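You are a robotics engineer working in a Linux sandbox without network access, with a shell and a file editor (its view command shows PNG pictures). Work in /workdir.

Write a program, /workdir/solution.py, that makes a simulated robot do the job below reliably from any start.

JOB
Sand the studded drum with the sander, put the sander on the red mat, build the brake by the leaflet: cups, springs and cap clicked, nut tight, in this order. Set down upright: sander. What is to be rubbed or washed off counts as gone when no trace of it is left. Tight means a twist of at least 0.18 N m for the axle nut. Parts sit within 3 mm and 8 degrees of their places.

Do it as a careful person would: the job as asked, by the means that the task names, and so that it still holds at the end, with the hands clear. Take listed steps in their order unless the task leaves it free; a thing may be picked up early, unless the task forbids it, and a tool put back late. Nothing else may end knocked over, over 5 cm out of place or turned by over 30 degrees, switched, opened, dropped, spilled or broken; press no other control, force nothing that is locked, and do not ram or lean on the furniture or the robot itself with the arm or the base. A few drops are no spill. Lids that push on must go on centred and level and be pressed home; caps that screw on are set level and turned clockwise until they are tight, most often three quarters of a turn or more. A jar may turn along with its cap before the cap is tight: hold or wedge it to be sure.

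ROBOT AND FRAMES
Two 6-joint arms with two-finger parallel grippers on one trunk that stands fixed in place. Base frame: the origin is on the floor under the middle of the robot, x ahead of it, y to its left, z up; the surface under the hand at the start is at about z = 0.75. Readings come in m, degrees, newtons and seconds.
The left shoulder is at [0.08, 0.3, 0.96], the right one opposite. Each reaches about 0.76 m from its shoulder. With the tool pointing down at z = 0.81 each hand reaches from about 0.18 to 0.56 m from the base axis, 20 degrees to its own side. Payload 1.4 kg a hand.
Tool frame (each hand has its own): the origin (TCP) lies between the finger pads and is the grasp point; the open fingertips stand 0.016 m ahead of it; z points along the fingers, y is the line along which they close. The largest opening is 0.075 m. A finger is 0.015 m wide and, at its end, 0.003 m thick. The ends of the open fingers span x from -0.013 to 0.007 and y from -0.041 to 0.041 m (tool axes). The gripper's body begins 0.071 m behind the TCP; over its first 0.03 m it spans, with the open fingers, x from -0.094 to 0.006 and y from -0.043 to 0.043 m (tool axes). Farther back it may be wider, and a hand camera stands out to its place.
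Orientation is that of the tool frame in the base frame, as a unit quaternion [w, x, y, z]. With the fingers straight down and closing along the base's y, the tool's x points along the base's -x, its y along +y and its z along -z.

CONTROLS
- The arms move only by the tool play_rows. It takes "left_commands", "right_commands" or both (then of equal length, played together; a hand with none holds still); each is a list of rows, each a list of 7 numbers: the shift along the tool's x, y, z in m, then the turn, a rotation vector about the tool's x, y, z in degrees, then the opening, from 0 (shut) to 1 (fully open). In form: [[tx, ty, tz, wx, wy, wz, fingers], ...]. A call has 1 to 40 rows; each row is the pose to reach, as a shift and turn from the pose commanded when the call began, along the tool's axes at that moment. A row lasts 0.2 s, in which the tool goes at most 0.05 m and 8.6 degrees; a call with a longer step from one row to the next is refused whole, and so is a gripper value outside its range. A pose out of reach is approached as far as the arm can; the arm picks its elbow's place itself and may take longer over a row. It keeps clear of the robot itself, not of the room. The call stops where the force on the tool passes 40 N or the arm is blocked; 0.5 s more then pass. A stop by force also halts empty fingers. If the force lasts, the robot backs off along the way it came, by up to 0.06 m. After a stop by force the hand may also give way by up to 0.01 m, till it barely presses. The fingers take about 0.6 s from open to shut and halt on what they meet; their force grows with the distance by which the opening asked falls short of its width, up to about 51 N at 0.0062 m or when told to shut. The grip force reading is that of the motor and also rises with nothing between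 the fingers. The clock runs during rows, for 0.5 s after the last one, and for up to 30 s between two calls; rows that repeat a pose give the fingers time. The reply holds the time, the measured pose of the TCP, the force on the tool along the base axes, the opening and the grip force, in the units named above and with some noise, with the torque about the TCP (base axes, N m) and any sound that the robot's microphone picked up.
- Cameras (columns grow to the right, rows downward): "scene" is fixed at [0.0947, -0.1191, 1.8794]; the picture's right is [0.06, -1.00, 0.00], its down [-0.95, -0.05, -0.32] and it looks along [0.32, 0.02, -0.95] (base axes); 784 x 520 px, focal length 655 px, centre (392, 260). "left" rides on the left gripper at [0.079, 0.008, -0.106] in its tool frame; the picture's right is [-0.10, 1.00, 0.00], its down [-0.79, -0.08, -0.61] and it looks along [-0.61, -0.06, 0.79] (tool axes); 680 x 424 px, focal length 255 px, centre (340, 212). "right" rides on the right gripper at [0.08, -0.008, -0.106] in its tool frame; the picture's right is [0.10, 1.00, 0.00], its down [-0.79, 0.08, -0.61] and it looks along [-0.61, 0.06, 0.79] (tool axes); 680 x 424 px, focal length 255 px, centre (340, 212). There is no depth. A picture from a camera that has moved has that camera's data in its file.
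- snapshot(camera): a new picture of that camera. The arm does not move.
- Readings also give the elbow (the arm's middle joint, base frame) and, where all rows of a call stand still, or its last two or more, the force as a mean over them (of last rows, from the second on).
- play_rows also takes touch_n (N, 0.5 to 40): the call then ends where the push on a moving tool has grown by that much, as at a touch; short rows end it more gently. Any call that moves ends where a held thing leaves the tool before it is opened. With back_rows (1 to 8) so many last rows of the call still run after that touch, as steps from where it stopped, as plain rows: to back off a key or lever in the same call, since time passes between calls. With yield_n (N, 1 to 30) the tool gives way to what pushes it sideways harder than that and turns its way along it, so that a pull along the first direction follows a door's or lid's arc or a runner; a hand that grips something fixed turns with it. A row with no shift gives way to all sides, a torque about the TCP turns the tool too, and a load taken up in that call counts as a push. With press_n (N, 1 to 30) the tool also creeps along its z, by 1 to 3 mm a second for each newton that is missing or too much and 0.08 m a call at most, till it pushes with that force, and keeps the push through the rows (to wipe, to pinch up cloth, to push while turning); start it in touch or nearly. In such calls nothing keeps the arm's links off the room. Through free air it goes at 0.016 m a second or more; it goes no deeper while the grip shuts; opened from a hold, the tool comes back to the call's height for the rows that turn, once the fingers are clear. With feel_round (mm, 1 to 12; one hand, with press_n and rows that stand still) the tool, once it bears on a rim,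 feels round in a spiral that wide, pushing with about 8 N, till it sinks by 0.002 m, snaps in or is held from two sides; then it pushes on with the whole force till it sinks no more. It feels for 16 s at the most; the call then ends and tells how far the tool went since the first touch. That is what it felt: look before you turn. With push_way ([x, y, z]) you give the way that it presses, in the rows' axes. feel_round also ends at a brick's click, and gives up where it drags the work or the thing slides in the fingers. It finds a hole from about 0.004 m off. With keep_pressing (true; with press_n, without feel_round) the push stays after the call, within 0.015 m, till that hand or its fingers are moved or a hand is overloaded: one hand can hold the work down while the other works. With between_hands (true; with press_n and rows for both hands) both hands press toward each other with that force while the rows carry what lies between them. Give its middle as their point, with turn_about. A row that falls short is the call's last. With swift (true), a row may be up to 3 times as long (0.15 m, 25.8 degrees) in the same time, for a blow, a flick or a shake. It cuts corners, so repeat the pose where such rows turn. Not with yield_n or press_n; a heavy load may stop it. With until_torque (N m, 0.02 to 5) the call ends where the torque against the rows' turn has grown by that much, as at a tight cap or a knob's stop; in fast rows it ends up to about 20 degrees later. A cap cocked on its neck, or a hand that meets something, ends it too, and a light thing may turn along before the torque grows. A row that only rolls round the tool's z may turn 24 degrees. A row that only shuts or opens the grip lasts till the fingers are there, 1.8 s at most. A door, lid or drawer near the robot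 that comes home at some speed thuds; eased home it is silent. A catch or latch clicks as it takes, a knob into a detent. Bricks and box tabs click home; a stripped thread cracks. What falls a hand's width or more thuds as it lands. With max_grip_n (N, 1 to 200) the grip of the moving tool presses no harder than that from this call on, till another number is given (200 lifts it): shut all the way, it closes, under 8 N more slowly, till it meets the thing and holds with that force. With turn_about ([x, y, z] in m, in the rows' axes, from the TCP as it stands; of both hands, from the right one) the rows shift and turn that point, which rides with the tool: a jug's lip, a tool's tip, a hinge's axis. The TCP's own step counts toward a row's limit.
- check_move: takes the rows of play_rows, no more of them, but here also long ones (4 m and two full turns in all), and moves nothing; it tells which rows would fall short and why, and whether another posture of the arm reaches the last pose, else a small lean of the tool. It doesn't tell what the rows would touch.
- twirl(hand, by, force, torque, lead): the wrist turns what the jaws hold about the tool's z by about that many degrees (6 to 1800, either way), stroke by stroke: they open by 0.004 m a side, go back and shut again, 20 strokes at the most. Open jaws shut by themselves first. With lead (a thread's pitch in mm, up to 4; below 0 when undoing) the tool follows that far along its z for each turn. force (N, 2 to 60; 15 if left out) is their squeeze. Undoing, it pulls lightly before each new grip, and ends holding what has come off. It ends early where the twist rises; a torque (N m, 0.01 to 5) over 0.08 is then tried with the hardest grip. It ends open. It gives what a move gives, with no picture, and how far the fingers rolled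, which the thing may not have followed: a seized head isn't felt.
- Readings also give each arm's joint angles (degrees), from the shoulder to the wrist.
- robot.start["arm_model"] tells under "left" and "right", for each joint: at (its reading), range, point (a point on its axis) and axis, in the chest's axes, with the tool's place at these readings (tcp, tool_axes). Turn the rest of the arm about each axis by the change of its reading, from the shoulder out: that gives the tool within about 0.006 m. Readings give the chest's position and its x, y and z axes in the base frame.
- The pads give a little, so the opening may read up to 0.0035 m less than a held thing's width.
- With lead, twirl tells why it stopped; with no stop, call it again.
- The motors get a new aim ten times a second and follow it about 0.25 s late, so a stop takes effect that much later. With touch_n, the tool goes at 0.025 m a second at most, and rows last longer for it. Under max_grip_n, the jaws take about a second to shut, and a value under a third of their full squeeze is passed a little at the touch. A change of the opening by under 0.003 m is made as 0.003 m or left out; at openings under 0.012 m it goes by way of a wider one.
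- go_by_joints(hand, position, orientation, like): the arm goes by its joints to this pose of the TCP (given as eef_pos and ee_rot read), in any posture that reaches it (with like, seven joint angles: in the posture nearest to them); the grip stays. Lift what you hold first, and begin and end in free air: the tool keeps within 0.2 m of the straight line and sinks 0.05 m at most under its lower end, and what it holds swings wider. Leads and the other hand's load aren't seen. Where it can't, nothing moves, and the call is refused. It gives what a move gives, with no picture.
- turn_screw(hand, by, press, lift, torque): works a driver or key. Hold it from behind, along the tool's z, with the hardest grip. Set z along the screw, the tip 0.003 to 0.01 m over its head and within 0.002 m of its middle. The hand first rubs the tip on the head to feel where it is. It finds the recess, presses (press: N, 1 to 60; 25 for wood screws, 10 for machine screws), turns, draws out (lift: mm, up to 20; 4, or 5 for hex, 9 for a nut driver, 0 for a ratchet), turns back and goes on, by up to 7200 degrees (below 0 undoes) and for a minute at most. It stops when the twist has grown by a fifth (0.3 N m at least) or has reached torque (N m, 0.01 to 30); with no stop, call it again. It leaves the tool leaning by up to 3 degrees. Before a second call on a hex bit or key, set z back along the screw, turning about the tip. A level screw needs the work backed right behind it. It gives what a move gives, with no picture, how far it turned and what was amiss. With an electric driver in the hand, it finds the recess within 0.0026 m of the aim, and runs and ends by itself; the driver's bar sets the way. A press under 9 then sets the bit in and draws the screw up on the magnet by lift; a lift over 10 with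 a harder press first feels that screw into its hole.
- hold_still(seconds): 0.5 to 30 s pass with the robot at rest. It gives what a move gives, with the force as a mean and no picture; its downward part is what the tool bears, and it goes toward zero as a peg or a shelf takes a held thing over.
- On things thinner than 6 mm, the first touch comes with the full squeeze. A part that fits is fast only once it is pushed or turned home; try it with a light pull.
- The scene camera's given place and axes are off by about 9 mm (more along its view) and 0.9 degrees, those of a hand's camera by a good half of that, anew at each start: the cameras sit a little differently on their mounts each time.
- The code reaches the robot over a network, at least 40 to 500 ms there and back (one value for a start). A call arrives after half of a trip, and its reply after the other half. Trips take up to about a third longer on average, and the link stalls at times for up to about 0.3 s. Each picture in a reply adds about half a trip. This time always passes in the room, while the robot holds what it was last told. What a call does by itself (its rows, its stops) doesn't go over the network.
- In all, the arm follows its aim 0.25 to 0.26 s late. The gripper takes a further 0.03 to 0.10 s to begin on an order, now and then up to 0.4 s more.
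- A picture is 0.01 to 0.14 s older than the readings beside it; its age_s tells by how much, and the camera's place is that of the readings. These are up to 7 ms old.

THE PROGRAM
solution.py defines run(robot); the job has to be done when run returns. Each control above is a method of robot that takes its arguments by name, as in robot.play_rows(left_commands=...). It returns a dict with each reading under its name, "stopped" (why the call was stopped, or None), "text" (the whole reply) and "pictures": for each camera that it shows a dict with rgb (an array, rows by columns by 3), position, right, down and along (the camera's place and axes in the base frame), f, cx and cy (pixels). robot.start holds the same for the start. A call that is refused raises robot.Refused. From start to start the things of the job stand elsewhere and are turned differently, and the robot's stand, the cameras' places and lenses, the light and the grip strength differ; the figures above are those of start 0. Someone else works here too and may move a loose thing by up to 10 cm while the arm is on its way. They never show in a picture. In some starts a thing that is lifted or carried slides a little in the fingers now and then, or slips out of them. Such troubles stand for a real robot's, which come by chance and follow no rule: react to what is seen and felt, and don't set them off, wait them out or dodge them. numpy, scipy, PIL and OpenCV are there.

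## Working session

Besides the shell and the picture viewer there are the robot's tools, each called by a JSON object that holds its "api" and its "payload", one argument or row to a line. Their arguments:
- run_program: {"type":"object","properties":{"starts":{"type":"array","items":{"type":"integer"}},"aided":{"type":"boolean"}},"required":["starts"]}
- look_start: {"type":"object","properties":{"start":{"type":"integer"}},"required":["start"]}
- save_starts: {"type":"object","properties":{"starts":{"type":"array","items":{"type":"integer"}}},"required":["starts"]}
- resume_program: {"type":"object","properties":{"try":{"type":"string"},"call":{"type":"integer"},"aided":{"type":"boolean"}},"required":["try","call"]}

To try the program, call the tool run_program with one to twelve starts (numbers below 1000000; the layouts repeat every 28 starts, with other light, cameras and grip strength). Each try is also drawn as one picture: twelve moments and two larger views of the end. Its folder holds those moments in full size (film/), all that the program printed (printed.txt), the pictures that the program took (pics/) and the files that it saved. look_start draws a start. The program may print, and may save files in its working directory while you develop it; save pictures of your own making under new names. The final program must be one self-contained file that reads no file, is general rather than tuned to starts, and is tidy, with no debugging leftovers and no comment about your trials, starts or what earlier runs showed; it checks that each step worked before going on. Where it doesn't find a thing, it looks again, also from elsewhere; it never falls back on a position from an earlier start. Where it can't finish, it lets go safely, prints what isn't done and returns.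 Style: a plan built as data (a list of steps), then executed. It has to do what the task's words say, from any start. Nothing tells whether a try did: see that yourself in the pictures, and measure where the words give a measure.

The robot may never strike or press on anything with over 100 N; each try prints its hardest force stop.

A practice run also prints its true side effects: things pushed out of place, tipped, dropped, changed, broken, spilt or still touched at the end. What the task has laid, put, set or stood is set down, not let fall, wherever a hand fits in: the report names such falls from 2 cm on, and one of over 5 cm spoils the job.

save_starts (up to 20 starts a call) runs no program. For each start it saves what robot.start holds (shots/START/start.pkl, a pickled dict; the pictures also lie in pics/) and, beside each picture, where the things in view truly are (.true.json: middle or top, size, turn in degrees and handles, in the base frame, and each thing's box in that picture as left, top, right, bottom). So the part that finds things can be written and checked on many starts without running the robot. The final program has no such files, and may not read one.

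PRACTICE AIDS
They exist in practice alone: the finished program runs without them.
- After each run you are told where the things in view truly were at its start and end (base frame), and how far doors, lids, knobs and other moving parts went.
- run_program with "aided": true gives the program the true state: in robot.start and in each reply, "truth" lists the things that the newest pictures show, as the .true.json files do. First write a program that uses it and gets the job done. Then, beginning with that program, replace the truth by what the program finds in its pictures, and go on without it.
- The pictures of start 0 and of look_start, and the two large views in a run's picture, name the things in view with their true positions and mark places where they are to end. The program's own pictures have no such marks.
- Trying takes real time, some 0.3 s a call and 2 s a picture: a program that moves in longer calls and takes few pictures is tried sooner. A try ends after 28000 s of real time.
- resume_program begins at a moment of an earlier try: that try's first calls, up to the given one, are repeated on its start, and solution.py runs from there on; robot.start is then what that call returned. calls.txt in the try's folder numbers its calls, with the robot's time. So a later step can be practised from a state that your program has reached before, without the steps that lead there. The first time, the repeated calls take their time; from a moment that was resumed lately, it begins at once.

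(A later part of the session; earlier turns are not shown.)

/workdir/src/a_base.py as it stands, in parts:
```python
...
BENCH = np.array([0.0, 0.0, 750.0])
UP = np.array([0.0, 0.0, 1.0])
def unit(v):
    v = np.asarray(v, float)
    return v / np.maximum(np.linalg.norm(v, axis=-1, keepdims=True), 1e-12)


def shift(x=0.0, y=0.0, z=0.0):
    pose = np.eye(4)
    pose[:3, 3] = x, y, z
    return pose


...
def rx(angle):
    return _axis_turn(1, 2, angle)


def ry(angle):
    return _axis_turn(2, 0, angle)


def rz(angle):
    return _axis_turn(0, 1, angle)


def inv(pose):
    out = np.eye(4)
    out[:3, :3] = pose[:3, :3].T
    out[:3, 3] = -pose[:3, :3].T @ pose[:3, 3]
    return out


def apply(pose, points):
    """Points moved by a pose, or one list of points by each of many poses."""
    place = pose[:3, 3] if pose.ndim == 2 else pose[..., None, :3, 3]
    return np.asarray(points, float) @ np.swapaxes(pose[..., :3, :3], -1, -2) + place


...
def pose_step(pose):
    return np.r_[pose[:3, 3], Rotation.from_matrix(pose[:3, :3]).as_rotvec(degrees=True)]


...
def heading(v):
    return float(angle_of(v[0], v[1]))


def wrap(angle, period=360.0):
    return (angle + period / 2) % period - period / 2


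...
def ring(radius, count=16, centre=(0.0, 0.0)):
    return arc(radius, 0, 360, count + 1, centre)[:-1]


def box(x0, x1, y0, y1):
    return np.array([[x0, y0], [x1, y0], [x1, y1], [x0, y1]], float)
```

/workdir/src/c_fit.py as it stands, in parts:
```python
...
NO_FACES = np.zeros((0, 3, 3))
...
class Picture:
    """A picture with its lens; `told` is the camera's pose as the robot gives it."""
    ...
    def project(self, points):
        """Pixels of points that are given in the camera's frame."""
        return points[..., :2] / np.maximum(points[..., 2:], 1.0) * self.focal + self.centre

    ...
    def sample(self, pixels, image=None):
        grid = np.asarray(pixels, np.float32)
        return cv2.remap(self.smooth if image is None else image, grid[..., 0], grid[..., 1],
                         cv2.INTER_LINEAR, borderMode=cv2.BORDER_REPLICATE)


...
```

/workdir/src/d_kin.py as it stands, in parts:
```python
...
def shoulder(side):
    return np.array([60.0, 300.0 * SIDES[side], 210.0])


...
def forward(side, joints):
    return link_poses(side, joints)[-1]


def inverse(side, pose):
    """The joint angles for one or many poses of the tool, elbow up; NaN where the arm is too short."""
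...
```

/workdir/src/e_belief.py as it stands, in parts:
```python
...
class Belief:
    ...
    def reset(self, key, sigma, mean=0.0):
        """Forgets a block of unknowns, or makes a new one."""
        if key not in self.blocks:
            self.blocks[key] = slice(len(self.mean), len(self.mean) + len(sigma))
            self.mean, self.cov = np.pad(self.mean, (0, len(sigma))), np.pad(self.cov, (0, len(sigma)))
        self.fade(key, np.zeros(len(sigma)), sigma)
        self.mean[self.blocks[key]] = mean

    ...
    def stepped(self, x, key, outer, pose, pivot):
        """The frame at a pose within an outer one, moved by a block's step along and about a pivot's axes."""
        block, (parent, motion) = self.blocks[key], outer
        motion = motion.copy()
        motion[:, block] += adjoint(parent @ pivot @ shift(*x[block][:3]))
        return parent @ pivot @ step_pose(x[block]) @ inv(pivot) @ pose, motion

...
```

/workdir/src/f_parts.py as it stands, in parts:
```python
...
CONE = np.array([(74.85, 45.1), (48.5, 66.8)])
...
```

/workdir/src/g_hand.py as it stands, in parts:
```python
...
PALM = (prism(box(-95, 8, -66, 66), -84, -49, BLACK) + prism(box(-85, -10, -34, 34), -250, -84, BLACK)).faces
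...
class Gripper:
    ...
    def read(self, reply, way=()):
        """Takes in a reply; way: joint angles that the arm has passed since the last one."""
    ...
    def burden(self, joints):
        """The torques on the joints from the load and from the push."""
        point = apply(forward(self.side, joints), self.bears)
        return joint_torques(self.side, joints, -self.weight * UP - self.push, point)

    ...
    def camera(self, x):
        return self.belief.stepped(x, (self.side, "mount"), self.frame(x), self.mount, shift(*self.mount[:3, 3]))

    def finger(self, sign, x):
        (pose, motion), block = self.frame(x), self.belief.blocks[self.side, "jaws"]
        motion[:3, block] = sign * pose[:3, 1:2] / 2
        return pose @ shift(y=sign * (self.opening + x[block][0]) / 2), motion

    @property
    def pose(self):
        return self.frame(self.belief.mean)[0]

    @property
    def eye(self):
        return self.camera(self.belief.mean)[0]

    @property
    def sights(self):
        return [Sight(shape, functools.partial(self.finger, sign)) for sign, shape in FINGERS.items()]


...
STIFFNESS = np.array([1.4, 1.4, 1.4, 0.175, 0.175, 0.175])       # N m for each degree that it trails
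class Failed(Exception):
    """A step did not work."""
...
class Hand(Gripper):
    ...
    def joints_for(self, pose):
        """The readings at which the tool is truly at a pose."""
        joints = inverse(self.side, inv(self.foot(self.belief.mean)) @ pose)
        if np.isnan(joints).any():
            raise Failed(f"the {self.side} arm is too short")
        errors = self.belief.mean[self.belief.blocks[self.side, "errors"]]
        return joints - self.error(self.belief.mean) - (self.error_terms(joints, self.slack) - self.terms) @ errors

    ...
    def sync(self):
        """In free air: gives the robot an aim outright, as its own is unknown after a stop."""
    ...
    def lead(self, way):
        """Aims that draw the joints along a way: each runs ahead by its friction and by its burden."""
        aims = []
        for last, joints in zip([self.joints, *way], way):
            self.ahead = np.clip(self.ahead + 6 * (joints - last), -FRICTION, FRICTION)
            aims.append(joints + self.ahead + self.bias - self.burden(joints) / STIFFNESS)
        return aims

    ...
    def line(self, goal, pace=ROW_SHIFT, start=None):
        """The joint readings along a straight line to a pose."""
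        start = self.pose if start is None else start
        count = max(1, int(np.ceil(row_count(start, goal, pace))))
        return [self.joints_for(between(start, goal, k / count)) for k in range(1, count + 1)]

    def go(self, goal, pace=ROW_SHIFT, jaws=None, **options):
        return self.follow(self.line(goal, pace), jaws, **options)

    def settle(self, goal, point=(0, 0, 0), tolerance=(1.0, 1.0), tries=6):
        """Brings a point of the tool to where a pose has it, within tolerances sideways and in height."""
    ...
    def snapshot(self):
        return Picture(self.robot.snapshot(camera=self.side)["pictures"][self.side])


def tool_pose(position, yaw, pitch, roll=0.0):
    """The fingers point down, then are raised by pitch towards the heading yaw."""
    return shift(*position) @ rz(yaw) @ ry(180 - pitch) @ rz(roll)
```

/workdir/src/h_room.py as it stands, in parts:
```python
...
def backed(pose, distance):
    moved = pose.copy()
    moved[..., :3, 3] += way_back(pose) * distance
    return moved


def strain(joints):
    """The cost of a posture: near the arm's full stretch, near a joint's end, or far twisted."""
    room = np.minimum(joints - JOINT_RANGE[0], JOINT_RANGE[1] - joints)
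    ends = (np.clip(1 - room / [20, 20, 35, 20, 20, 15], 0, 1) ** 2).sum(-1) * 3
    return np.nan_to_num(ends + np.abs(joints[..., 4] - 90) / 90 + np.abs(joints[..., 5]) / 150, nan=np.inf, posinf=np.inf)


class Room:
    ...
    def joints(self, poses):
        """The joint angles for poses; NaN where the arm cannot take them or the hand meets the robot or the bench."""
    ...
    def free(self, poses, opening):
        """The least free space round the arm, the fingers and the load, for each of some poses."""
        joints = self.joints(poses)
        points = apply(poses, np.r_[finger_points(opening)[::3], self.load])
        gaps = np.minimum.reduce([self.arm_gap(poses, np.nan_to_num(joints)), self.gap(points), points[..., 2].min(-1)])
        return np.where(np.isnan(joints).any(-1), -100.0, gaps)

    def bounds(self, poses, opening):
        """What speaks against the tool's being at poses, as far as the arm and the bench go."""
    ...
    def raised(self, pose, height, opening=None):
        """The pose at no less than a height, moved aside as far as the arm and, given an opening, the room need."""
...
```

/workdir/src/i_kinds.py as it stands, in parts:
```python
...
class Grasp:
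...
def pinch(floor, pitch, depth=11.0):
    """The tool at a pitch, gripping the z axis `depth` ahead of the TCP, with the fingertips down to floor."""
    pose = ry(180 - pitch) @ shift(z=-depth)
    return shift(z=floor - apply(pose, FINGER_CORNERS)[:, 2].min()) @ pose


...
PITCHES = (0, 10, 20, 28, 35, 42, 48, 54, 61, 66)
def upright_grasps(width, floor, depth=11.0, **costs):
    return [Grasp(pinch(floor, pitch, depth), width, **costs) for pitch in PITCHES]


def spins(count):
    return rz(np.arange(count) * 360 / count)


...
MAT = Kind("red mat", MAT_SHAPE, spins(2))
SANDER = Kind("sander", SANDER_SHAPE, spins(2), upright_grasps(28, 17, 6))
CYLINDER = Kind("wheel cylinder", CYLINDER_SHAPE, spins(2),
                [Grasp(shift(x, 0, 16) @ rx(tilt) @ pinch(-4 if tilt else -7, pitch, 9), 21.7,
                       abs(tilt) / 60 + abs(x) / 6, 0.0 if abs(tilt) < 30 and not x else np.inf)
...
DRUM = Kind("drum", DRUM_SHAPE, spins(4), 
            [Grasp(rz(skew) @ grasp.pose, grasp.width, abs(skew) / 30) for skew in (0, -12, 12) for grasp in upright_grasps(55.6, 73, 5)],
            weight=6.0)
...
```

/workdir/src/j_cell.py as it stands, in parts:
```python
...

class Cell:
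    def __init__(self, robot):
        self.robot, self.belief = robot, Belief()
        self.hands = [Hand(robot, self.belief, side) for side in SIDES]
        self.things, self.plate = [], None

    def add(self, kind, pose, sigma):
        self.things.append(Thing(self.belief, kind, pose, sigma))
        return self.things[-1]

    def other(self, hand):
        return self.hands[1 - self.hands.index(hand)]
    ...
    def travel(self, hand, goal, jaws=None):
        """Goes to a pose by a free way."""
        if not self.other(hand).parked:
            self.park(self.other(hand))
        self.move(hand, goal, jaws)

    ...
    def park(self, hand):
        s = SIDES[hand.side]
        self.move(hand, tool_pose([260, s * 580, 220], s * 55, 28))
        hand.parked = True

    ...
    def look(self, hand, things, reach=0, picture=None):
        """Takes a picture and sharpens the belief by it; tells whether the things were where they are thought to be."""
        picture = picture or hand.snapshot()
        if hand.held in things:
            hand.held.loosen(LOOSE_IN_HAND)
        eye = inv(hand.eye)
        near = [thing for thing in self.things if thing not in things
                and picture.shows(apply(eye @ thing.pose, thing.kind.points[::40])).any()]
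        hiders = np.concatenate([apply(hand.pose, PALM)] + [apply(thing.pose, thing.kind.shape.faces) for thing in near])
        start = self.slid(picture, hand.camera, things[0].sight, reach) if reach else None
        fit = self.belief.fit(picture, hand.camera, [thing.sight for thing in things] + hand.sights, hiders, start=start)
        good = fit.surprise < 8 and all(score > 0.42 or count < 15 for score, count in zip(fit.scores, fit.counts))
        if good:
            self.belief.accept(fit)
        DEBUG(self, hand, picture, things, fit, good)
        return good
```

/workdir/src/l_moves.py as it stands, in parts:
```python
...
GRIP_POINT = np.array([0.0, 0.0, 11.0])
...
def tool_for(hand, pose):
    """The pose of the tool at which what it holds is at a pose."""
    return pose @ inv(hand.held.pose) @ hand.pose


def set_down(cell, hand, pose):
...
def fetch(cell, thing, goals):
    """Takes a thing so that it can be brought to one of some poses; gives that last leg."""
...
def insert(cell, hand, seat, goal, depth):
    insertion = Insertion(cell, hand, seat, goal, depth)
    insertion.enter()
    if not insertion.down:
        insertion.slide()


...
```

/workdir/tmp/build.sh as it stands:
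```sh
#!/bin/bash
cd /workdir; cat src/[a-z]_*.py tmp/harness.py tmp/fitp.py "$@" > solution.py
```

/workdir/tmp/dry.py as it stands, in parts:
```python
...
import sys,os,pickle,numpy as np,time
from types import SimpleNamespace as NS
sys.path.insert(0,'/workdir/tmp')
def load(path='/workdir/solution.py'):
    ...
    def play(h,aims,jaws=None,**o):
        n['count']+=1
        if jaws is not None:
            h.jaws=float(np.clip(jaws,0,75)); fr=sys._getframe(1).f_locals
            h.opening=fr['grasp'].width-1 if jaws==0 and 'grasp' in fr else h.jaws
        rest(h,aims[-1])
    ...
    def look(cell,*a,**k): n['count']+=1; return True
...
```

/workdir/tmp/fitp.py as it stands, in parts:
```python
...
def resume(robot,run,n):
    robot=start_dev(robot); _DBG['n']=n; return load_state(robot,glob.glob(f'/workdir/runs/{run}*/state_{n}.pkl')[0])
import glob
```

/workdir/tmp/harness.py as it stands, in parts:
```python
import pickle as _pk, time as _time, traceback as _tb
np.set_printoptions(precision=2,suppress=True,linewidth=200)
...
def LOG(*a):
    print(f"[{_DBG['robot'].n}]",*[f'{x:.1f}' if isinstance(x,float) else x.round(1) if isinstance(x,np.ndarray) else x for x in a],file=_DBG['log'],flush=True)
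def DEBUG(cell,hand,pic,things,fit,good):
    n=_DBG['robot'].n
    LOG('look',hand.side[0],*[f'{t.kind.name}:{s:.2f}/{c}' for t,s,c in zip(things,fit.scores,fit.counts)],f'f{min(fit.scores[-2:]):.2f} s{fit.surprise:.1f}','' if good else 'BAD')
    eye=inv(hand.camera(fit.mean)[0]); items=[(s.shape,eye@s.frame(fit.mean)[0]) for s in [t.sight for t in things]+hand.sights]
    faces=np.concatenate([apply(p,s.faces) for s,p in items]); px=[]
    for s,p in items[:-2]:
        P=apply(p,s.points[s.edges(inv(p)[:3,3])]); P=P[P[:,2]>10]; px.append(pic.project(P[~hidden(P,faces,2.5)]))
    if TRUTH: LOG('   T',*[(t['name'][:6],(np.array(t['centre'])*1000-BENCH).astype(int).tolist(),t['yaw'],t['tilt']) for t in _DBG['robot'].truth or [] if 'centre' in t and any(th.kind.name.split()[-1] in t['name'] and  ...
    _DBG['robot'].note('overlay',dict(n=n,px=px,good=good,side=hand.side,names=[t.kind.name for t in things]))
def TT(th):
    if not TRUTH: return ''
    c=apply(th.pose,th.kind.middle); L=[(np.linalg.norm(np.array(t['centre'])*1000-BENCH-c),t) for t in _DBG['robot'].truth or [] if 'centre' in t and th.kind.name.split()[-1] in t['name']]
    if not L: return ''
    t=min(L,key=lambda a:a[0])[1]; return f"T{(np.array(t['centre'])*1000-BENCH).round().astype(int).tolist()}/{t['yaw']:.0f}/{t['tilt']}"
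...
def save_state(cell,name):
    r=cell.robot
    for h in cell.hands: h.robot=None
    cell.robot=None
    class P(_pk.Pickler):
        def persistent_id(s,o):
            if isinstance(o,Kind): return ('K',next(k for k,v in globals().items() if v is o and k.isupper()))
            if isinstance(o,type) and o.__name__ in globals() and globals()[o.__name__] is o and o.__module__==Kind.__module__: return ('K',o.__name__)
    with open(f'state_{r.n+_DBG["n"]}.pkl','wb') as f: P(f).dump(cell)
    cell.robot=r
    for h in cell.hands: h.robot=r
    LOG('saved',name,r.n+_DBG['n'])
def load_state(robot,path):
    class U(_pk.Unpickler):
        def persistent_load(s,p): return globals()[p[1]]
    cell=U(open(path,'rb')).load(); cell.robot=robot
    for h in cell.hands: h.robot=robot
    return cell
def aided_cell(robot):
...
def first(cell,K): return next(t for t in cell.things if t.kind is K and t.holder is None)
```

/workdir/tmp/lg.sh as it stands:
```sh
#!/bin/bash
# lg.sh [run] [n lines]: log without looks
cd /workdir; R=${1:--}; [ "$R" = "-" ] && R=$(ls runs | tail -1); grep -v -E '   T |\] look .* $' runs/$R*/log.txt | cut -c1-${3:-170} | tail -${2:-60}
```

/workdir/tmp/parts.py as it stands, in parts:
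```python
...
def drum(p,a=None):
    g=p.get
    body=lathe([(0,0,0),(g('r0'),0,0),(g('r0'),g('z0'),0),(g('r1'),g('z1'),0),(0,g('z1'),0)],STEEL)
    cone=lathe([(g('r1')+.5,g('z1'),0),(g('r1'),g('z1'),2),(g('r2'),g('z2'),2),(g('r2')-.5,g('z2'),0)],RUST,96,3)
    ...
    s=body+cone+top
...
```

{"api": "resume_program", "payload": {
  "try": "runs/024_start24",
  "call": 21,
  "aided": true
}}

```text
start 24: the program ran to its end; ended at 127 s after 42 calls; force stops 0; side effects: br emery is still touched; picture: runs/039_start24/film.png
truly, at the start (base frame, m): sander middle [0.343, -0.138, 0.768], turned -103.0 degrees; studded drum middle [0.55, -0.166, 0.798], turned 51.0 degrees; red mat top [0.36, -0.27, 0.755], turned -90.0 degrees; wheel cylinder middle [0.366, 0.378, 0.763], turned 72.0 degrees; relined shoe middle [0.484, 0.415, 0.764], turned 77.0 degrees; wheel bearing middle [0.345, 0.108, 0.756], turned -36.0 degrees; relined shoe middle [0.422, 0.275, 0.764], turned -97.0 degrees; wheel bearing middle [0.406, 0.184, 0.756], turned 49.0 degrees; spacer tube middle [0.425, 0.061, 0.772], turned -174.0 degrees; axle washer middle [0.365, 0.035, 0.763], turned -90.0 degrees; hold-down cup middle [0.533, 0.488, 0.756], turned -8.0 degrees; hold-down cup middle [0.375, 0.44, 0.756], turned -128.0 degrees; return spring middle [0.653, 0.217, 0.754], turned -140.0 degrees; return spring middle [0.625, 0.376, 0.754], turned -17.0 degrees; axle nut middle [0.384, -0.025, 0.756], turned -144.0 degrees; dust cap middle [0.639, 0.47, 0.765], turned 4.0 degrees
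truly, at the end (base frame, m): sander middle [0.463, -0.194, 0.891], turned -75.0 degrees; studded drum middle [0.55, -0.166, 0.798], turned 51.0 degrees; red mat top [0.36, -0.27, 0.755], turned -90.0 degrees; wheel cylinder middle [0.366, 0.378, 0.763], turned 72.0 degrees; relined shoe middle [0.484, 0.415, 0.764], turned 77.0 degrees; wheel bearing middle [0.345, 0.108, 0.756], turned -36.0 degrees; relined shoe middle [0.422, 0.275, 0.764], turned -97.0 degrees; wheel bearing middle [0.406, 0.184, 0.756], turned 49.0 degrees; spacer tube middle [0.425, 0.061, 0.772], turned -174.0 degrees; axle washer middle [0.365, 0.035, 0.763], turned -90.0 degrees; hold-down cup middle [0.533, 0.488, 0.756], turned -8.0 degrees; hold-down cup middle [0.375, 0.44, 0.756], turned -128.0 degrees; return spring middle [0.653, 0.217, 0.754], turned -140.0 degrees; return spring middle [0.625, 0.376, 0.754], turned -17.0 degrees; axle nut middle [0.384, -0.025, 0.756], turned -144.0 degrees; dust cap middle [0.639, 0.47, 0.765], turned 4.0 degrees
```

```bash
cd /workdir && tmp/lg.sh - 70 260; python tmp/ov.py - 2>/dev/null
```

```text
[10] took sander right off [ 0.9 -0.   0.1  0.1 -0.2 -0.3] opening 57.0 [1.  0.5 0.1]
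[12] saved sander 33
[17] 3 None -159.2 [ 0.  -2.3 -0.9 -0.3  3.5  3.1] [ 1.9 -3.1  1.9] T[550, -166, 48]/51/0 None
[18] -157.0 [ 0.  -2.7 -1.  -0.6  1.7  1.5]
[26] 6 None 117.9 [ 0.   3.6 -3.1  0.7  1.8  0.8] [-3.6 -1.   2.3] T[550, -166, 48]/51/0 None
[27] 115.9 [ 0.   3.5 -1.9 -0.1  3.1  2. ]
[35] 6 None 115.4 [ 0.   4.6 -2.5  0.9  3.8  2.4] [-4.1 -1.1  3.7] T[550, -166, 48]/51/0 None
[36] 6 None 158.4 [ 0.   0.4 -1.   0.4 -7.1 -6. ] [-2.2  4.1  3.9] T[550, -166, 48]/51/0 None
[37] 6 None 115.3 [ 0.   4.5 -2.6  1.1  4.   2.3] [-4.7 -1.   3.3] T[550, -166, 48]/51/0 None
[38] 6 None 158.5 [ 0.   1.  -0.7  0.5 -7.3 -6.1] [-2.5  3.6  2.2] T[550, -166, 48]/51/0 None
[39] 157.2 [ 0.  -0.5 -0.7 -0.4 -6.3 -4.8]
```

View /workdir/tmp/m1.png

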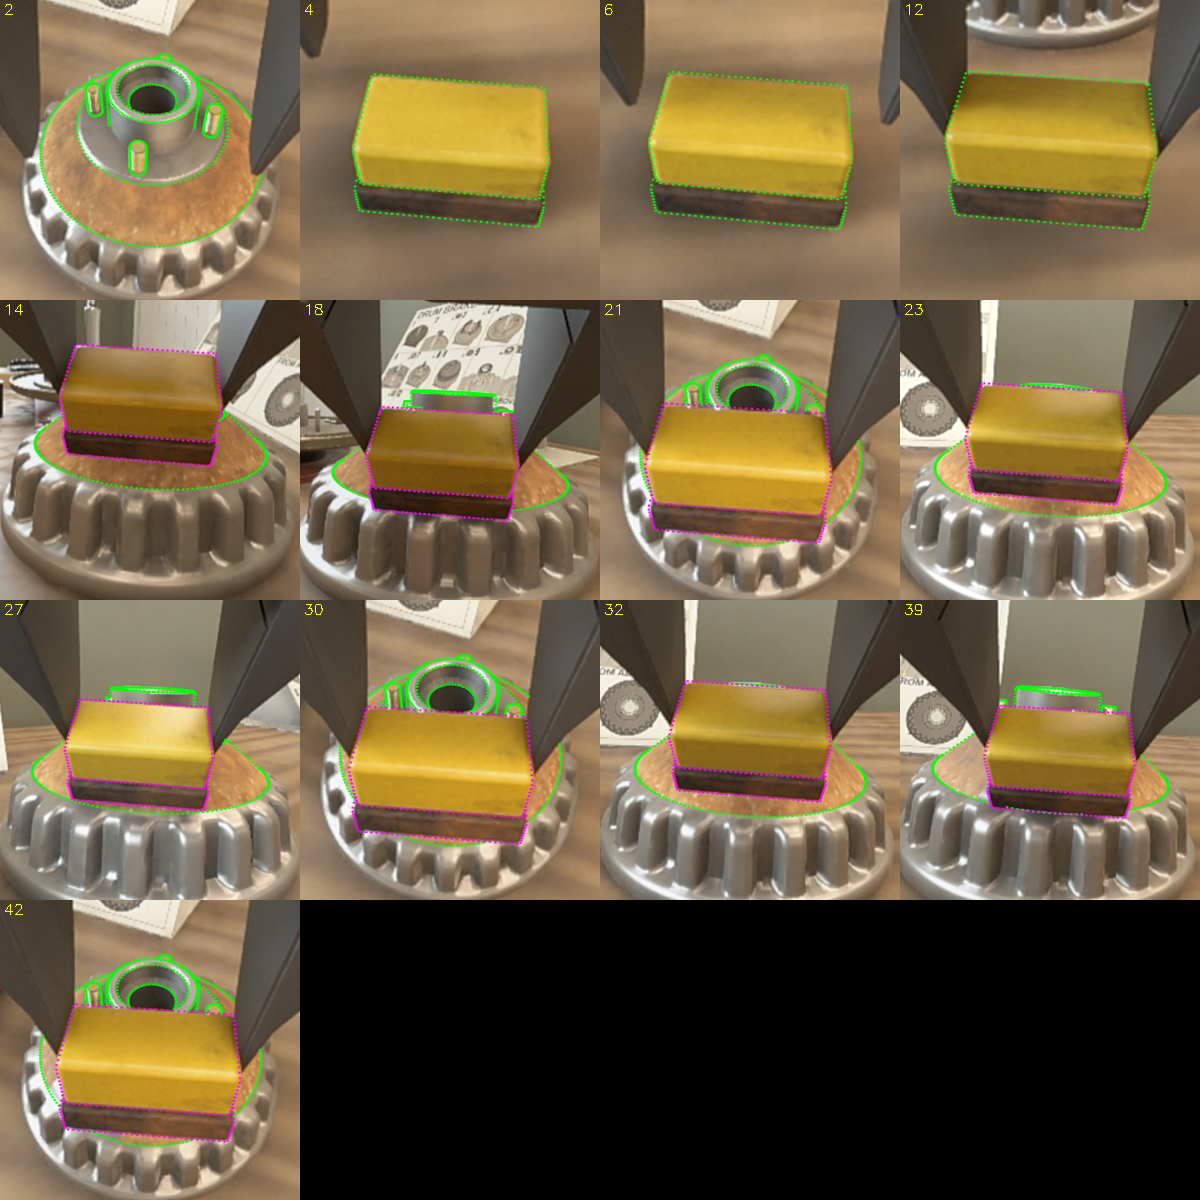

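```bash
cd /workdir && cat > tmp/run11.py <<'EOF'
def pad(phi,flip=1,up=0,along=0): return rz(phi)@shift(61.7,0,55.95)@ry(39.5)@shift(along,0,up)@rz(90*flip)
def run(robot):
    cell=resume(robot,'039',33)
    try:
        h=cell.hands[1]; S=first(cell,SANDER) if 0 else h.held; D=first(cell,DRUM); az=heading(D.pose[:3,3]-shoulder('right')); flip=1; strips=[]
        C=shift(*D.pose[:3,3])@rz(az)
        def view():
            g=tool_pose([0,0,0],az,25); g[:3,3]=D.pose[:3,3]+[0,0,55]-g[:3,:3]@[25,0,170]
            cell.travel(h,g); p=h.snapshot(); cell.look(h,[D,S],0,p)
            if p:
                ph,s=np.meshgrid(np.radians(np.arange(360,0,-.4)),np.arange(-22,22.1,.5)); r=61.7+s*.7716
                pts=np.stack([r*np.cos(ph),r*np.sin(ph),55.95-s*.636],-1)
                strips.append(p.sample(p.project(apply(inv(h.eye)@shift(*D.pose[:3,3])@rz(az),pts))).astype(np.uint8)); cv2.imwrite('strips.png',np.vstack(strips)[...,::-1]); cv2.imwrite('view.png',p.rgb[::-1,::-1,::-1])
        view()
        for rep in range(5):
          for F,a,b,n in ((3,240,200,4),(8,160,120,4)):
            cell.travel(h,tool_for(h,C@pad(a,flip,25))); cell.look(h,[D,S]); C=shift(*D.pose[:3,3])@rz(az)
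            h.go(tool_for(h,C@pad(a,flip,4)),8)
            h.bears=apply(inv(h.pose)@S.pose,[0,0,0]); aims=[]
            for k in range(n):
                ph=np.linspace(a,b,8)[::(-1)**k]
                for p in ph:
                    P=C@pad(p,flip); h.push=-F*P[:3,2]+.15*F*np.sign(ph[-1]-ph[0])*np.cross(UP,unit(P[:3,2]*[1,1,0])); aims+=h.lead([h.joints_for(tool_for(h,P))])
            tr=h.play(aims); ph=heading((inv(C)@S.pose)[:3,3]); LOG(F,tr,ph,pose_step(inv(C@pad(ph,flip))@S.pose),h.force,TT(D),h.reply.get('heard'))
            h.push=np.zeros(3); h.go(tool_for(h,C@pad(ph,flip,30)),12)
          view()
    except Exception: LOG(_tb.format_exc()[-700:])
EOF
tmp/build.sh tmp/run11.py; python tmp/dry.py 24 | tail -3
```

```text
[47] 8 None 159.9 [0.  0.  0.  0.  0.1 0.1] [ 1.8  1.9 -2. ]  snap
[54] 3 None -120.0 [0. 0. 0. 0. 0. 0.] [ 1.8  1.9 -2. ]  snap
[59] 8 None 159.9 [0.  0.  0.  0.  0.1 0.1] [ 1.8  1.9 -2. ]  snap
```

{"api": "resume_program", "payload": {
  "try": "runs/039_start24",
  "call": 33,
  "aided": true
}}

```text
start 24: the program ran to its end; ended at 239 s after 62 calls; force stops 0; side effects: br emery is still touched; picture: runs/040_start24/film.png
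truly, at the start (base frame, m): sander middle [0.343, -0.138, 0.768], turned -103.0 degrees; studded drum middle [0.55, -0.166, 0.798], turned 51.0 degrees; red mat top [0.36, -0.27, 0.755], turned -90.0 degrees; wheel cylinder middle [0.366, 0.378, 0.763], turned 72.0 degrees; relined shoe middle [0.484, 0.415, 0.764], turned 77.0 degrees; wheel bearing middle [0.345, 0.108, 0.756], turned -36.0 degrees; relined shoe middle [0.422, 0.275, 0.764], turned -97.0 degrees; wheel bearing middle [0.406, 0.184, 0.756], turned 49.0 degrees; spacer tube middle [0.425, 0.061, 0.772], turned -174.0 degrees; axle washer middle [0.365, 0.035, 0.763], turned -90.0 degrees; hold-down cup middle [0.533, 0.488, 0.756], turned -8.0 degrees; hold-down cup middle [0.375, 0.44, 0.756], turned -128.0 degrees; return spring middle [0.653, 0.217, 0.754], turned -140.0 degrees; return spring middle [0.625, 0.376, 0.754], turned -17.0 degrees; axle nut middle [0.384, -0.025, 0.756], turned -144.0 degrees; dust cap middle [0.639, 0.47, 0.765], turned 4.0 degrees
truly, at the end (base frame, m): sander middle [0.502, -0.179, 0.949], turned -74.0 degrees; studded drum middle [0.55, -0.166, 0.798], turned 51.0 degrees; red mat top [0.36, -0.27, 0.755], turned -90.0 degrees; wheel cylinder middle [0.366, 0.378, 0.763], turned 72.0 degrees; relined shoe middle [0.484, 0.415, 0.764], turned 77.0 degrees; wheel bearing middle [0.345, 0.108, 0.756], turned -36.0 degrees; relined shoe middle [0.422, 0.275, 0.764], turned -97.0 degrees; wheel bearing middle [0.406, 0.184, 0.756], turned 49.0 degrees; spacer tube middle [0.425, 0.061, 0.772], turned -174.0 degrees; axle washer middle [0.365, 0.035, 0.763], turned -90.0 degrees; hold-down cup middle [0.533, 0.488, 0.756], turned -8.0 degrees; hold-down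 cup middle [0.375, 0.44, 0.756], turned -128.0 degrees; return spring middle [0.653, 0.217, 0.754], turned -140.0 degrees; return spring middle [0.625, 0.376, 0.754], turned -17.0 degrees; axle nut middle [0.384, -0.025, 0.756], turned -144.0 degrees; dust cap middle [0.639, 0.47, 0.765], turned 4.0 degrees
```

```bash
cd /workdir && tmp/lg.sh - 70 260; R=runs/$(ls runs|tail -1); python -c "
import cv2,numpy as np
a=cv2.imread('$R/strips.png'); b=cv2.imread('$R/view.png'); cv2.imwrite('tmp/m1.png',np.vstack([a,np.pad(b,((0,0),(0,220),(0,0)))]))"
```

```text
[6] 3 None -124.6 [ 0.   4.7 -2.6 -0.4  3.1  3.3] [-5.2 -0.7  2. ] T[550, -166, 48]/51/0 None
[11] 8 None 148.7 [-0.   3.2 -1.1  0.1  8.8  9.1] [-4.8  6.1  8. ] T[550, -166, 48]/51/0 None
[18] 3 None -124.7 [ 0.   3.6 -1.1 -0.4  3.   3.5] [-6.2  0.5  1.7] T[550, -166, 48]/51/0 None
[23] 8 None 148.9 [-0.   1.7 -1.3  0.5  8.5  8.9] [-6.9  6.4  7.8] T[550, -166, 48]/51/0 None
[30] 3 None -123.0 [ 0.   6.6 -1.9 -0.1  2.   2.5] [-4.9  1.2  1.2] T[550, -166, 48]/51/0 None
[33] look r drum:0.36/119 sander:0.77/156 f0.82 s1.9 BAD
[35] 8 None 151.7 [ 0.   2.1 -2.   0.5  6.   6.8] [-7.7  5.3  9.1] T[550, -166, 48]/51/0 None
[42] 3 None -125.4 [ 0.   4.9 -1.  -0.7  3.4  4.6] [-4.8  1.2  1.1] T[550, -166, 48]/51/0 None
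[45] look r drum:0.36/119 sander:0.77/155 f0.82 s1.6 BAD
[47] 8 None 149.5 [-0.   2.7 -1.8  0.4  7.8  8.7] [-7.5  5.1  7.8] T[550, -166, 48]/51/0 None
[54] 3 None -127.2 [ 0.   5.5 -2.   0.1  5.   5.6] [-5.3 -0.5  2.2] T[550, -166, 48]/51/0 None
[57] look r drum:0.16/120 sander:0.77/151 f0.82 s4.4 BAD
[59] 8 None 150.3 [-0.   2.7 -2.   0.2  7.2  7.3] [-6.   6.3  8.3] T[550, -166, 48]/51/0 None
```

View /workdir/tmp/m1.png

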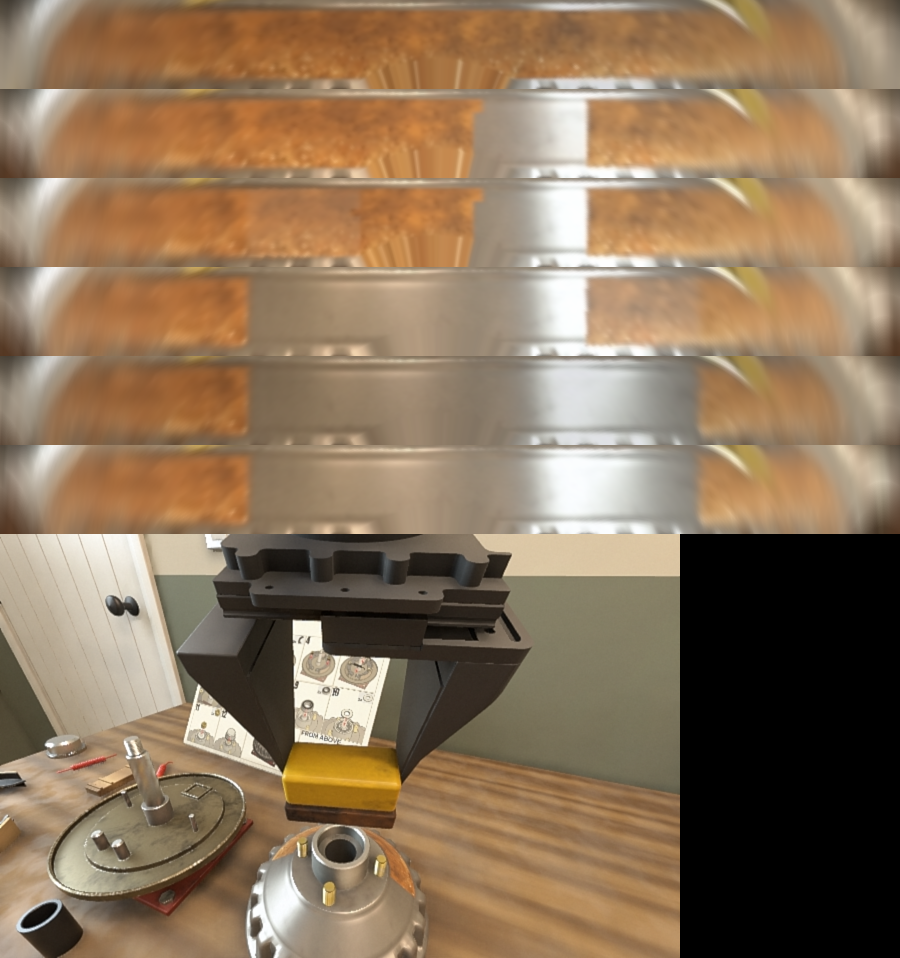

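```bash
cd /workdir && cat > tmp/run11.py <<'EOF'
PADC=np.c_[box(-30,30,-16,16),np.zeros(4)]
def run(robot):
    cell=resume(robot,'039',33)
    try:
        h=cell.hands[1]; S=h.held; D=first(cell,DRUM); az=heading(D.pose[:3,3]-shoulder('right')); strips=[]
        def view(k=0):
            p=Picture(cell.robot.snapshot(camera='scene')['pictures']['scene']) if cell.robot.__class__.__name__=='Rec' else None
            if p: c=p.project(apply(inv(p.told),D.pose[:3,3]+[0,0,50])).astype(int); strips.append(cv2.resize(p.rgb[c[1]-55:c[1]+55,c[0]-55:c[0]+55],None,fx=2,fy=2,interpolation=cv2.INTER_CUBIC)); cv2.imwrite('strips.png',np.hstack(strips)[...,::-1])
        room=cell.room(h,[D]); G=inv(S.pose)@h.pose
        for sec in (-22,23,68,-67,113):
            phi=heading(D.pose[:3,0])+22.5+45*np.round((az+sec-heading(D.pose[:3,0])-22.5)/45)
            def at(R,p,up=0):
                n=apply(rz(p),[.636,0,.7716]); d=apply(R,PADC)@n; w=np.exp(-(d-d.min())/2); c=apply(R,w@PADC/w.sum()); c=c-n*(c@n-d.min())
                return shift(*D.pose[:3,3]+apply(rz(p),[61.7,0,55.95])-c+up*n)@R@G
            n=apply(rz(phi),[.636,0,.7716])
            Rs=[tool_pose([0,0,0],az,pi)@rx(sw)@rz(ro)@inv(G) for pi in range(0,60,5) for sw in range(-40,41,10) for ro in range(-90,91,15)]
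            for R in Rs: R[:3,3]=0
            ok=np.isfinite(np.array([room.joints(np.array([at(R,phi+d,u) for R in Rs])) for d,u in ((-15,0),(15,0),(0,25))])).all((0,2))
            R=max((R for R,o in zip(Rs,ok) if o),key=lambda R:R[:3,2]@n-.1*strain(inverse('right',at(R,phi))))
            LOG('sector',wrap(phi-az),'tilt',np.degrees(np.arccos(R[:3,2]@n)),inverse('right',at(R,phi)))
            cell.travel(h,at(R,phi,25)); cell.look(h,[D,S]); h.go(at(R,phi,3),8); h.bears=apply(inv(G),[0,0,0]); aims=[]; F=6
            for k in range(10):
                for d in np.array([-6,2,10,14])*(-1)**k:
                    h.push=-F*n+.3*F*(-1)**k*np.cross(UP,unit(n*[1,1,0])); aims+=h.lead([h.joints_for(at(R,phi+d))])
            tr=h.play(aims); LOG(tr,pose_step(inv(at(R,phi-14))@h.pose),h.force,TT(D))
            h.push=np.zeros(3); h.go(at(R,phi,30),12); cell.park(h); view()
    except Exception: LOG(_tb.format_exc()[-700:])
EOF
tmp/build.sh tmp/run11.py; python tmp/dry.py 24 | tail -12
```

```text
[0] sector -31.3 tilt 54.4 [ 7.  59.2 48.4 47.6 86.5  7.5]
[4] None [ 0.  0. -0. -0.  0.  0.] [ 1.8  1.9 -2. ] 
[6] sector 13.7 tilt 61.3 [20.1 55.2 56.6 38.3 92.4  4.2]
[10] None [ 0.  0. -0. -0.  0.  0.] [ 1.8  1.9 -2. ] 
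[12] sector 58.7 tilt 41.2 [ 33.4  59.7  53.7  43.9 118.1   2.8]
[16] None [ 0.   0.1 -0.  -0.   0.  -0. ] [ 1.8  1.9 -2. ] 
[18] sector -76.3 tilt 28.5 [-5.  60.6 52.5 50.3 62.7  9.3]
[22] None [ 0.1  0.  -0.  -0.   0.   0. ] [ 1.8  1.9 -2. ] 
[24] sector 103.7 tilt 6.5 [ 38.1  59.7  57.   53.  127.1  -3.8]
[28] None [ 0.1  0.1 -0.  -0.   0.  -0. ] [ 1.8  1.9 -2. ] 
```

{"api": "resume_program", "payload": {
  "try": "runs/039_start24",
  "call": 33,
  "aided": true
}}

```text
start 24: the program ran to its end; ended at 208 s after 40 calls; force stops 0; side effects: br emery is still touched; picture: runs/041_start24/film.png
truly, at the start (base frame, m): sander middle [0.343, -0.138, 0.768], turned -103.0 degrees; studded drum middle [0.55, -0.166, 0.798], turned 51.0 degrees; red mat top [0.36, -0.27, 0.755], turned -90.0 degrees; wheel cylinder middle [0.366, 0.378, 0.763], turned 72.0 degrees; relined shoe middle [0.484, 0.415, 0.764], turned 77.0 degrees; wheel bearing middle [0.345, 0.108, 0.756], turned -36.0 degrees; relined shoe middle [0.422, 0.275, 0.764], turned -97.0 degrees; wheel bearing middle [0.406, 0.184, 0.756], turned 49.0 degrees; spacer tube middle [0.425, 0.061, 0.772], turned -174.0 degrees; axle washer middle [0.365, 0.035, 0.763], turned -90.0 degrees; hold-down cup middle [0.533, 0.488, 0.756], turned -8.0 degrees; hold-down cup middle [0.375, 0.44, 0.756], turned -128.0 degrees; return spring middle [0.653, 0.217, 0.754], turned -140.0 degrees; return spring middle [0.625, 0.376, 0.754], turned -17.0 degrees; axle nut middle [0.384, -0.025, 0.756], turned -144.0 degrees; dust cap middle [0.639, 0.47, 0.765], turned 4.0 degrees
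truly, at the end (base frame, m): sander middle [0.264, -0.581, 0.946], turned -145.0 degrees; studded drum middle [0.55, -0.167, 0.798], turned 51.0 degrees; red mat top [0.36, -0.27, 0.755], turned -90.0 degrees; wheel cylinder middle [0.366, 0.378, 0.763], turned 72.0 degrees; relined shoe middle [0.484, 0.415, 0.764], turned 77.0 degrees; wheel bearing middle [0.345, 0.108, 0.756], turned -36.0 degrees; relined shoe middle [0.422, 0.275, 0.764], turned -97.0 degrees; wheel bearing middle [0.406, 0.184, 0.756], turned 49.0 degrees; spacer tube middle [0.425, 0.061, 0.772], turned -174.0 degrees; axle washer middle [0.365, 0.035, 0.763], turned -90.0 degrees; hold-down cup middle [0.533, 0.488, 0.756], turned -8.0 degrees; hold-down cup middle [0.375, 0.44, 0.756], turned -128.0 degrees; return spring middle [0.653, 0.217, 0.754], turned -140.0 degrees; return spring middle [0.625, 0.376, 0.754], turned -17.0 degrees; axle nut middle [0.384, -0.025, 0.756], turned -144.0 degrees; dust cap middle [0.639, 0.47, 0.765], turned 4.0 degrees
```

```bash
cd /workdir && tmp/lg.sh - 70 260; R=runs/$(ls runs|tail -1); cp $R/strips.png tmp/m1.png
```

```text
[0] sector -31.3 tilt 54.4 [ 7.  59.2 48.4 47.6 86.5  7.5]
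[5] None [  5.2 -10.1   2.4   0.7   1.1   1.4] [ 5.5 -0.2  3.3] T[550, -166, 48]/51/0
[8] sector 13.4 tilt 61.3 [19.9 55.3 56.3 38.4 92.3  4.1]
[13] None [ -0.2 -10.7  -4.8   1.7  -0.3   0.5] [-1.4  2.1  3.3] T[550, -166, 48]/51/0
[16] sector 58.4 tilt 41.3 [ 33.3  59.8  53.6  43.9 118.1   2.7]
[21] None [-1.1 -4.1 -0.9  0.7 -0.2 -0.4] [-3.1  2.6  3.6] T[550, -166, 48]/51/0
[24] sector -76.6 tilt 28.3 [-5.1 60.6 52.4 50.4 62.7  9.3]
[29] None [ 7.3 -4.4 -1.6  0.   1.8  2.2] [ 4.8 -3.5  5.3] T[550, -166, 48]/51/0
[32] sector 103.4 tilt 6.8 [ 38.1  59.9  56.6  53.2 127.1  -3.8]
[37] None [-1.5  0.3  2.6 -0.7 -0.6  0.8] [-8.5 -0.8  4.6] T[550, -167, 48]/51/0
```

View /workdir/tmp/m1.png

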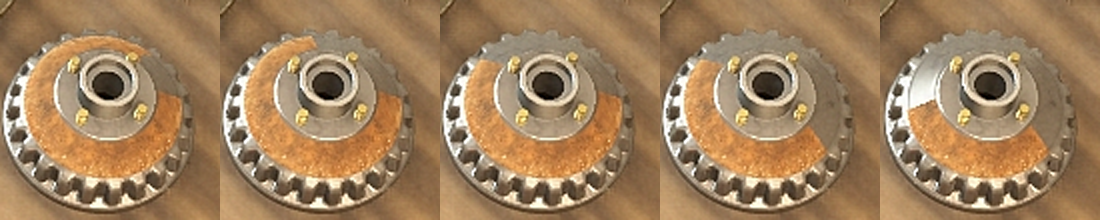

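```bash
cd /workdir && tmp/e <<'EOF'
sub('src/j_cell.py','''class Cell:
    def __init__(self, robot):
        self.robot, self.belief = robot, Belief()
''','''class Watcher:
    """The fixed camera over the bench."""

    side, held, sights, body = "scene", None, [], NO_FACES

    def __init__(self, robot, belief):
        self.robot, self.belief, self.told = robot, belief, Picture(robot.start["pictures"]["scene"]).told
        belief.reset("scene", [6.0, 6.0, 10.0, 0.7, 0.7, 0.7])

    def camera(self, x):
        return self.belief.stepped(x, "scene", (np.eye(4), np.zeros((6, len(x)))), self.told, self.told)

    @property
    def eye(self):
        return self.camera(self.belief.mean)[0]

    def snapshot(self):
        return Picture(self.robot.snapshot(camera="scene")["pictures"]["scene"])


class Cell:
    def __init__(self, robot):
        self.robot, self.belief = robot, Belief()
        self.watcher = Watcher(robot, self.belief)
''')
sub('src/j_cell.py','[apply(hand.pose, PALM)] +','[hand.body] +')
sub('src/g_hand.py','''    @property
    def sights(self):''','''    @property
    def body(self):
        return apply(self.pose, PALM)

    @property
    def sights(self):''')
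sub('src/i_kinds.py','SANDER_SHAPE, spins(2), upright_grasps(28, 17, 6))','''SANDER_SHAPE, spins(2),
              [Grasp(rz(90) @ pinch(18, pitch, 6), 57.0, last=abs(pitch - 30) / 15) for pitch in PITCHES]
              + upright_grasps(28, 18, 6, last=2.5))''')
sub('tmp/harness.py',"for s,p in items[:-2]:","for s,p in items[:len(things)]:")
sub('tmp/harness.py',"return load_state" if 0 else "    for h in cell.hands: h.robot=None\n","    for h in cell.hands+[cell.watcher]: h.robot=None\n")
sub('tmp/harness.py',"    for h in cell.hands: h.robot=r\n","    for h in cell.hands+[cell.watcher]: h.robot=r\n")
sub('tmp/harness.py',"    for h in cell.hands: h.robot=robot\n","""    if not hasattr(cell,'watcher'): cell.watcher=Watcher(NS(start=_pk.load(open('/workdir/shots/'+path.split('_start')[1].split('/')[0]+'/start.pkl','rb'))),cell.belief)
    for h in cell.hands+[cell.watcher]: h.robot=robot
""")
sub('tmp/harness.py',"import pickle as _pk,","from types import SimpleNamespace as NS\nimport pickle as _pk,")
EOF
cat > src/m_sand.py <<'EOF'


# ---------------------------------------------------------------------------------------------
# Sanding: the drum's cone is rubbed eighth by eighth, with the pad as flat as the arm allows.
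# ---------------------------------------------------------------------------------------------

CONE_MIDDLE = np.insert(CONE.mean(0), 1, 0)
CONE_DOWN = unit(np.insert(CONE[0] - CONE[1], 1, 0))
CONE_NORMAL = np.cross(CONE_DOWN, [0, 1, 0])
EIGHTHS = 22.5 + 45 * np.arange(8)
PAD = np.c_[box(-30, 30, -16, 16), np.zeros(4)]
RUB_FORCE, RUB_DRAG, STROKES = 7.0, 0.25, 18


def rubbing(drum, attitudes, angle, lift=0.0):
    """Poses of the sander, in some attitudes, whose pad touches the middle of the cone at an angle."""
    place = drum.pose @ rz(angle)
    normal, corners = place[:3, :3] @ CONE_NORMAL, apply(attitudes, PAD)
    heights = corners @ normal
    heights -= heights.min(-1, keepdims=True)
    weights = np.exp(-heights / 2)
    weights /= weights.sum(-1, keepdims=True)
    contact = (weights[..., None] * (corners - heights[..., None] * normal)).sum(-2)
    poses = attitudes.copy()
    poses[..., :3, 3] = apply(place, CONE_MIDDLE) + lift * normal - contact
    return poses


def rubbing_attitude(cell, hand, drum, angle):
    """The attitude of the held sander in which its pad lies flattest on the cone at an angle."""
    room, grasp = cell.room(hand), inv(hand.held.pose) @ hand.pose
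    pitch, swing, roll = np.mgrid[0:66:6, -40:41:10, -90:91:15].reshape(3, -1)
    attitudes = rz(heading(drum.pose[:3, 3] - shoulder(hand.side))) @ ry(180 - pitch) @ rx(swing) @ rz(roll) @ inv(grasp)
    attitudes[:, :3, 3] = 0
    tools = np.stack([rubbing(drum, attitudes, angle + aside, lift) @ grasp for aside, lift in ((-16, 7), (16, 7), (0, 25))], 1)
    slants = np.degrees(np.arccos(attitudes[:, :3, 2] @ (drum.pose @ rz(angle))[:3, :3] @ CONE_NORMAL))
    costs = strain(room.joints(tools)).max(1) + slants / 25
    for k in np.argsort(costs)[:400]:
        if costs[k] < np.inf and room.free(tools[k], hand.opening).min() > 2.5:
            LOG("rub", angle, slants[k], pitch[k], swing[k], roll[k])
            return attitudes[k]
    raise Failed("a part of the drum is out of the sander's reach")


def rub(cell, hand, drum, angle):
    sander, attitude = hand.held, rubbing_attitude(cell, hand, drum, angle)

    def at(aside, lift=0.0):
        return tool_for(hand, rubbing(drum, attitude, angle + aside, lift))

    cell.travel(hand, at(0, 25))
    cell.look(hand, [sander, drum])
    place, aims = (drum.pose @ rz(angle))[:3, :3], hand.lead(hand.line(at(0, 2), 8))
    hand.bears = apply(inv(hand.pose) @ sander.pose, [0, 0, 0])
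    for stroke, aside in itertools.product(range(STROKES), (-5, 4, 13, 14)):
        way = (-1) ** stroke
        hand.push = RUB_FORCE * place @ (np.array([0, way * RUB_DRAG, 0]) - CONE_NORMAL)
        aims += hand.lead([hand.joints_for(at(way * aside))])
    hand.push = np.zeros(3)
    trouble = hand.play(aims + hand.lead([hand.joints_for(at(0, lift)) for lift in (0, 10, 25)]))
    LOG("rubbed", trouble, TT(drum))
    hand.sync()


def rustiness(cell, drum):
    """For each eighth of the cone, how much more orange it is than the drum's bare top."""
    for hand in cell.hands:
        cell.park(hand)
    picture = cell.watcher.snapshot()
    cell.look(cell.watcher, [drum], 16, picture)
    pose = inv(cell.watcher.eye) @ drum.pose

    def orange(points):
        red, _, blue = np.moveaxis(picture.sample(picture.project(apply(pose, points))), -1, 0)
        return np.median(np.log((red + 5) / (blue + 5)), axis=-1)

    slant = CONE_MIDDLE + np.outer([-7, -3, 1, 5], CONE_DOWN)
    patches = apply(rz(np.add.outer(EIGHTHS, np.linspace(-15, 15, 9))), slant).reshape(8, -1, 3)
    return orange(patches) - orange(np.c_[ring(41, 40), np.full(40, 66)][None])
EOF
cat > tmp/run11.py <<'EOF'
def gbj(h,aim):
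    h.aim=aim; h.synced=False; pose=forward(h.side,aim); qq=np.roll(Rotation.from_matrix(pose[:3,:3]).as_quat(),1)
    r=h.robot.go_by_joints(hand=h.side,position=((pose[:3,3]+BENCH)/1000).tolist(),orientation=qq.tolist(),like=np.insert(aim,2,0).tolist()); h.read(r); h.reply=r; return r['stopped']
def run(robot):
    cell=resume(robot,'024',21); real=cell.robot.__class__.__name__=='Rec'
    try:
        S=first(cell,SANDER); D=first(cell,DRUM); M=first(cell,MAT); h=cell.hands[1]; az=heading(D.pose[:3,3]-shoulder('right'))
        def views():
            for dy,pi,di in ((0,5,190),(35,25,170),(-35,25,170),(0,40,150)):
                g=tool_pose([0,0,0],az+dy,pi); g[:3,3]=D.pose[:3,3]+[0,0,55]-g[:3,:3]@[-10,0,di]; g=cell.room(h).raised(g,0); cell.travel(h,g); cell.look(h,[D],30)
        views()
        if real: LOG(rustiness(cell,D).round(2).tolist())
        leg=fetch(cell,S,D.pose@shift(0,0,100)@rz(az+np.array([0,90,180,270])-heading(D.pose[:3,0]))); h=leg.hand
        for k,a in enumerate(EIGHTHS):
            rub(cell,h,D,a)
            if real and k in (3,7): LOG(rustiness(cell,D).round(2).tolist())
        leg=fetch(cell,S,M.pose@shift(z=5)@spins(24)); set_down(cell,h,leg.target); save_state(cell,'sanded'); views()
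        gr=DRUM.grasps[3]; src=min(D.pose@DRUM.turns,key=lambda p:cell.room(h).bounds((p@gr.pose)[None],70)[0])
        hand=h; D.base=D.base@inv(D.pose)@src; cell.travel(h,backed(D.pose@gr.pose,50),70); cell.look(h,[D],20); h.go(D.pose@gr.pose,8); h.settle(D.pose@gr.pose,GRIP_POINT); h.play([h.aim],0); LOG(h.opening)
        q=h.joints.copy(); p0=h.pose[:3,3].copy(); t=np.cross(UP,unit((p0-shoulder('right'))*[1,1,0])); h.bears=GRIP_POINT
        for f in range(0,16,2) if real else []:
            h.push=-f*t; tr=gbj(h,q-h.burden(q)/STIFFNESS); LOG(f,(tr or '')[:30],h.force,h.aim-h.joints,(h.pose[:3,3]-p0)@t,TT(D))
            if abs(h.joints[0]-q[0])>.8 or tr: break
    except Exception: LOG(_tb.format_exc()[-700:])
EOF
tmp/build.sh tmp/run11.py; python tmp/dry.py 24 | tail -32
```

```text
[8] route sander 0.4 1 r3@[ 343 -138    0]:0.4 r3@[ 550 -166  100]:-0.0
[14] took sander right off [-0.   0.1 -0.  -0.  -0.   0. ] opening 56.0 [ 1.4 -2.9  0.8]
[16] route sander -0.0 1 r0@[ 343 -138   35]:0.0 r0@[ 550 -166  100]:-0.0
[16] rub 22.5 26.2 36 20 -30
[19] rubbed None 
[19] rub 67.5 0.5 36 20 -45
[22] rubbed None 
[22] rub 112.5 1.5 54 0 -45
[25] rubbed None 
[25] rub 157.5 11.9 54 0 15
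[28] rubbed None 
[28] rub 202.5 2.1 54 -20 30
[31] rubbed None 
[31] rub 247.5 16.3 36 -20 30
[34] rubbed None 
[34] rub 292.5 40.9 36 -10 15
[37] rubbed None 
[37] rub 337.5 47.3 36 0 0
[40] rubbed None 
[40] route sander 0.3 1 r0@[626 -97  77]:0.0 r0@[ 360 -270    5]:0.3
[44] down [-0.1 -0.  -1. ] [ 1.4 -2.9  0.8]
[60] 0.0
```

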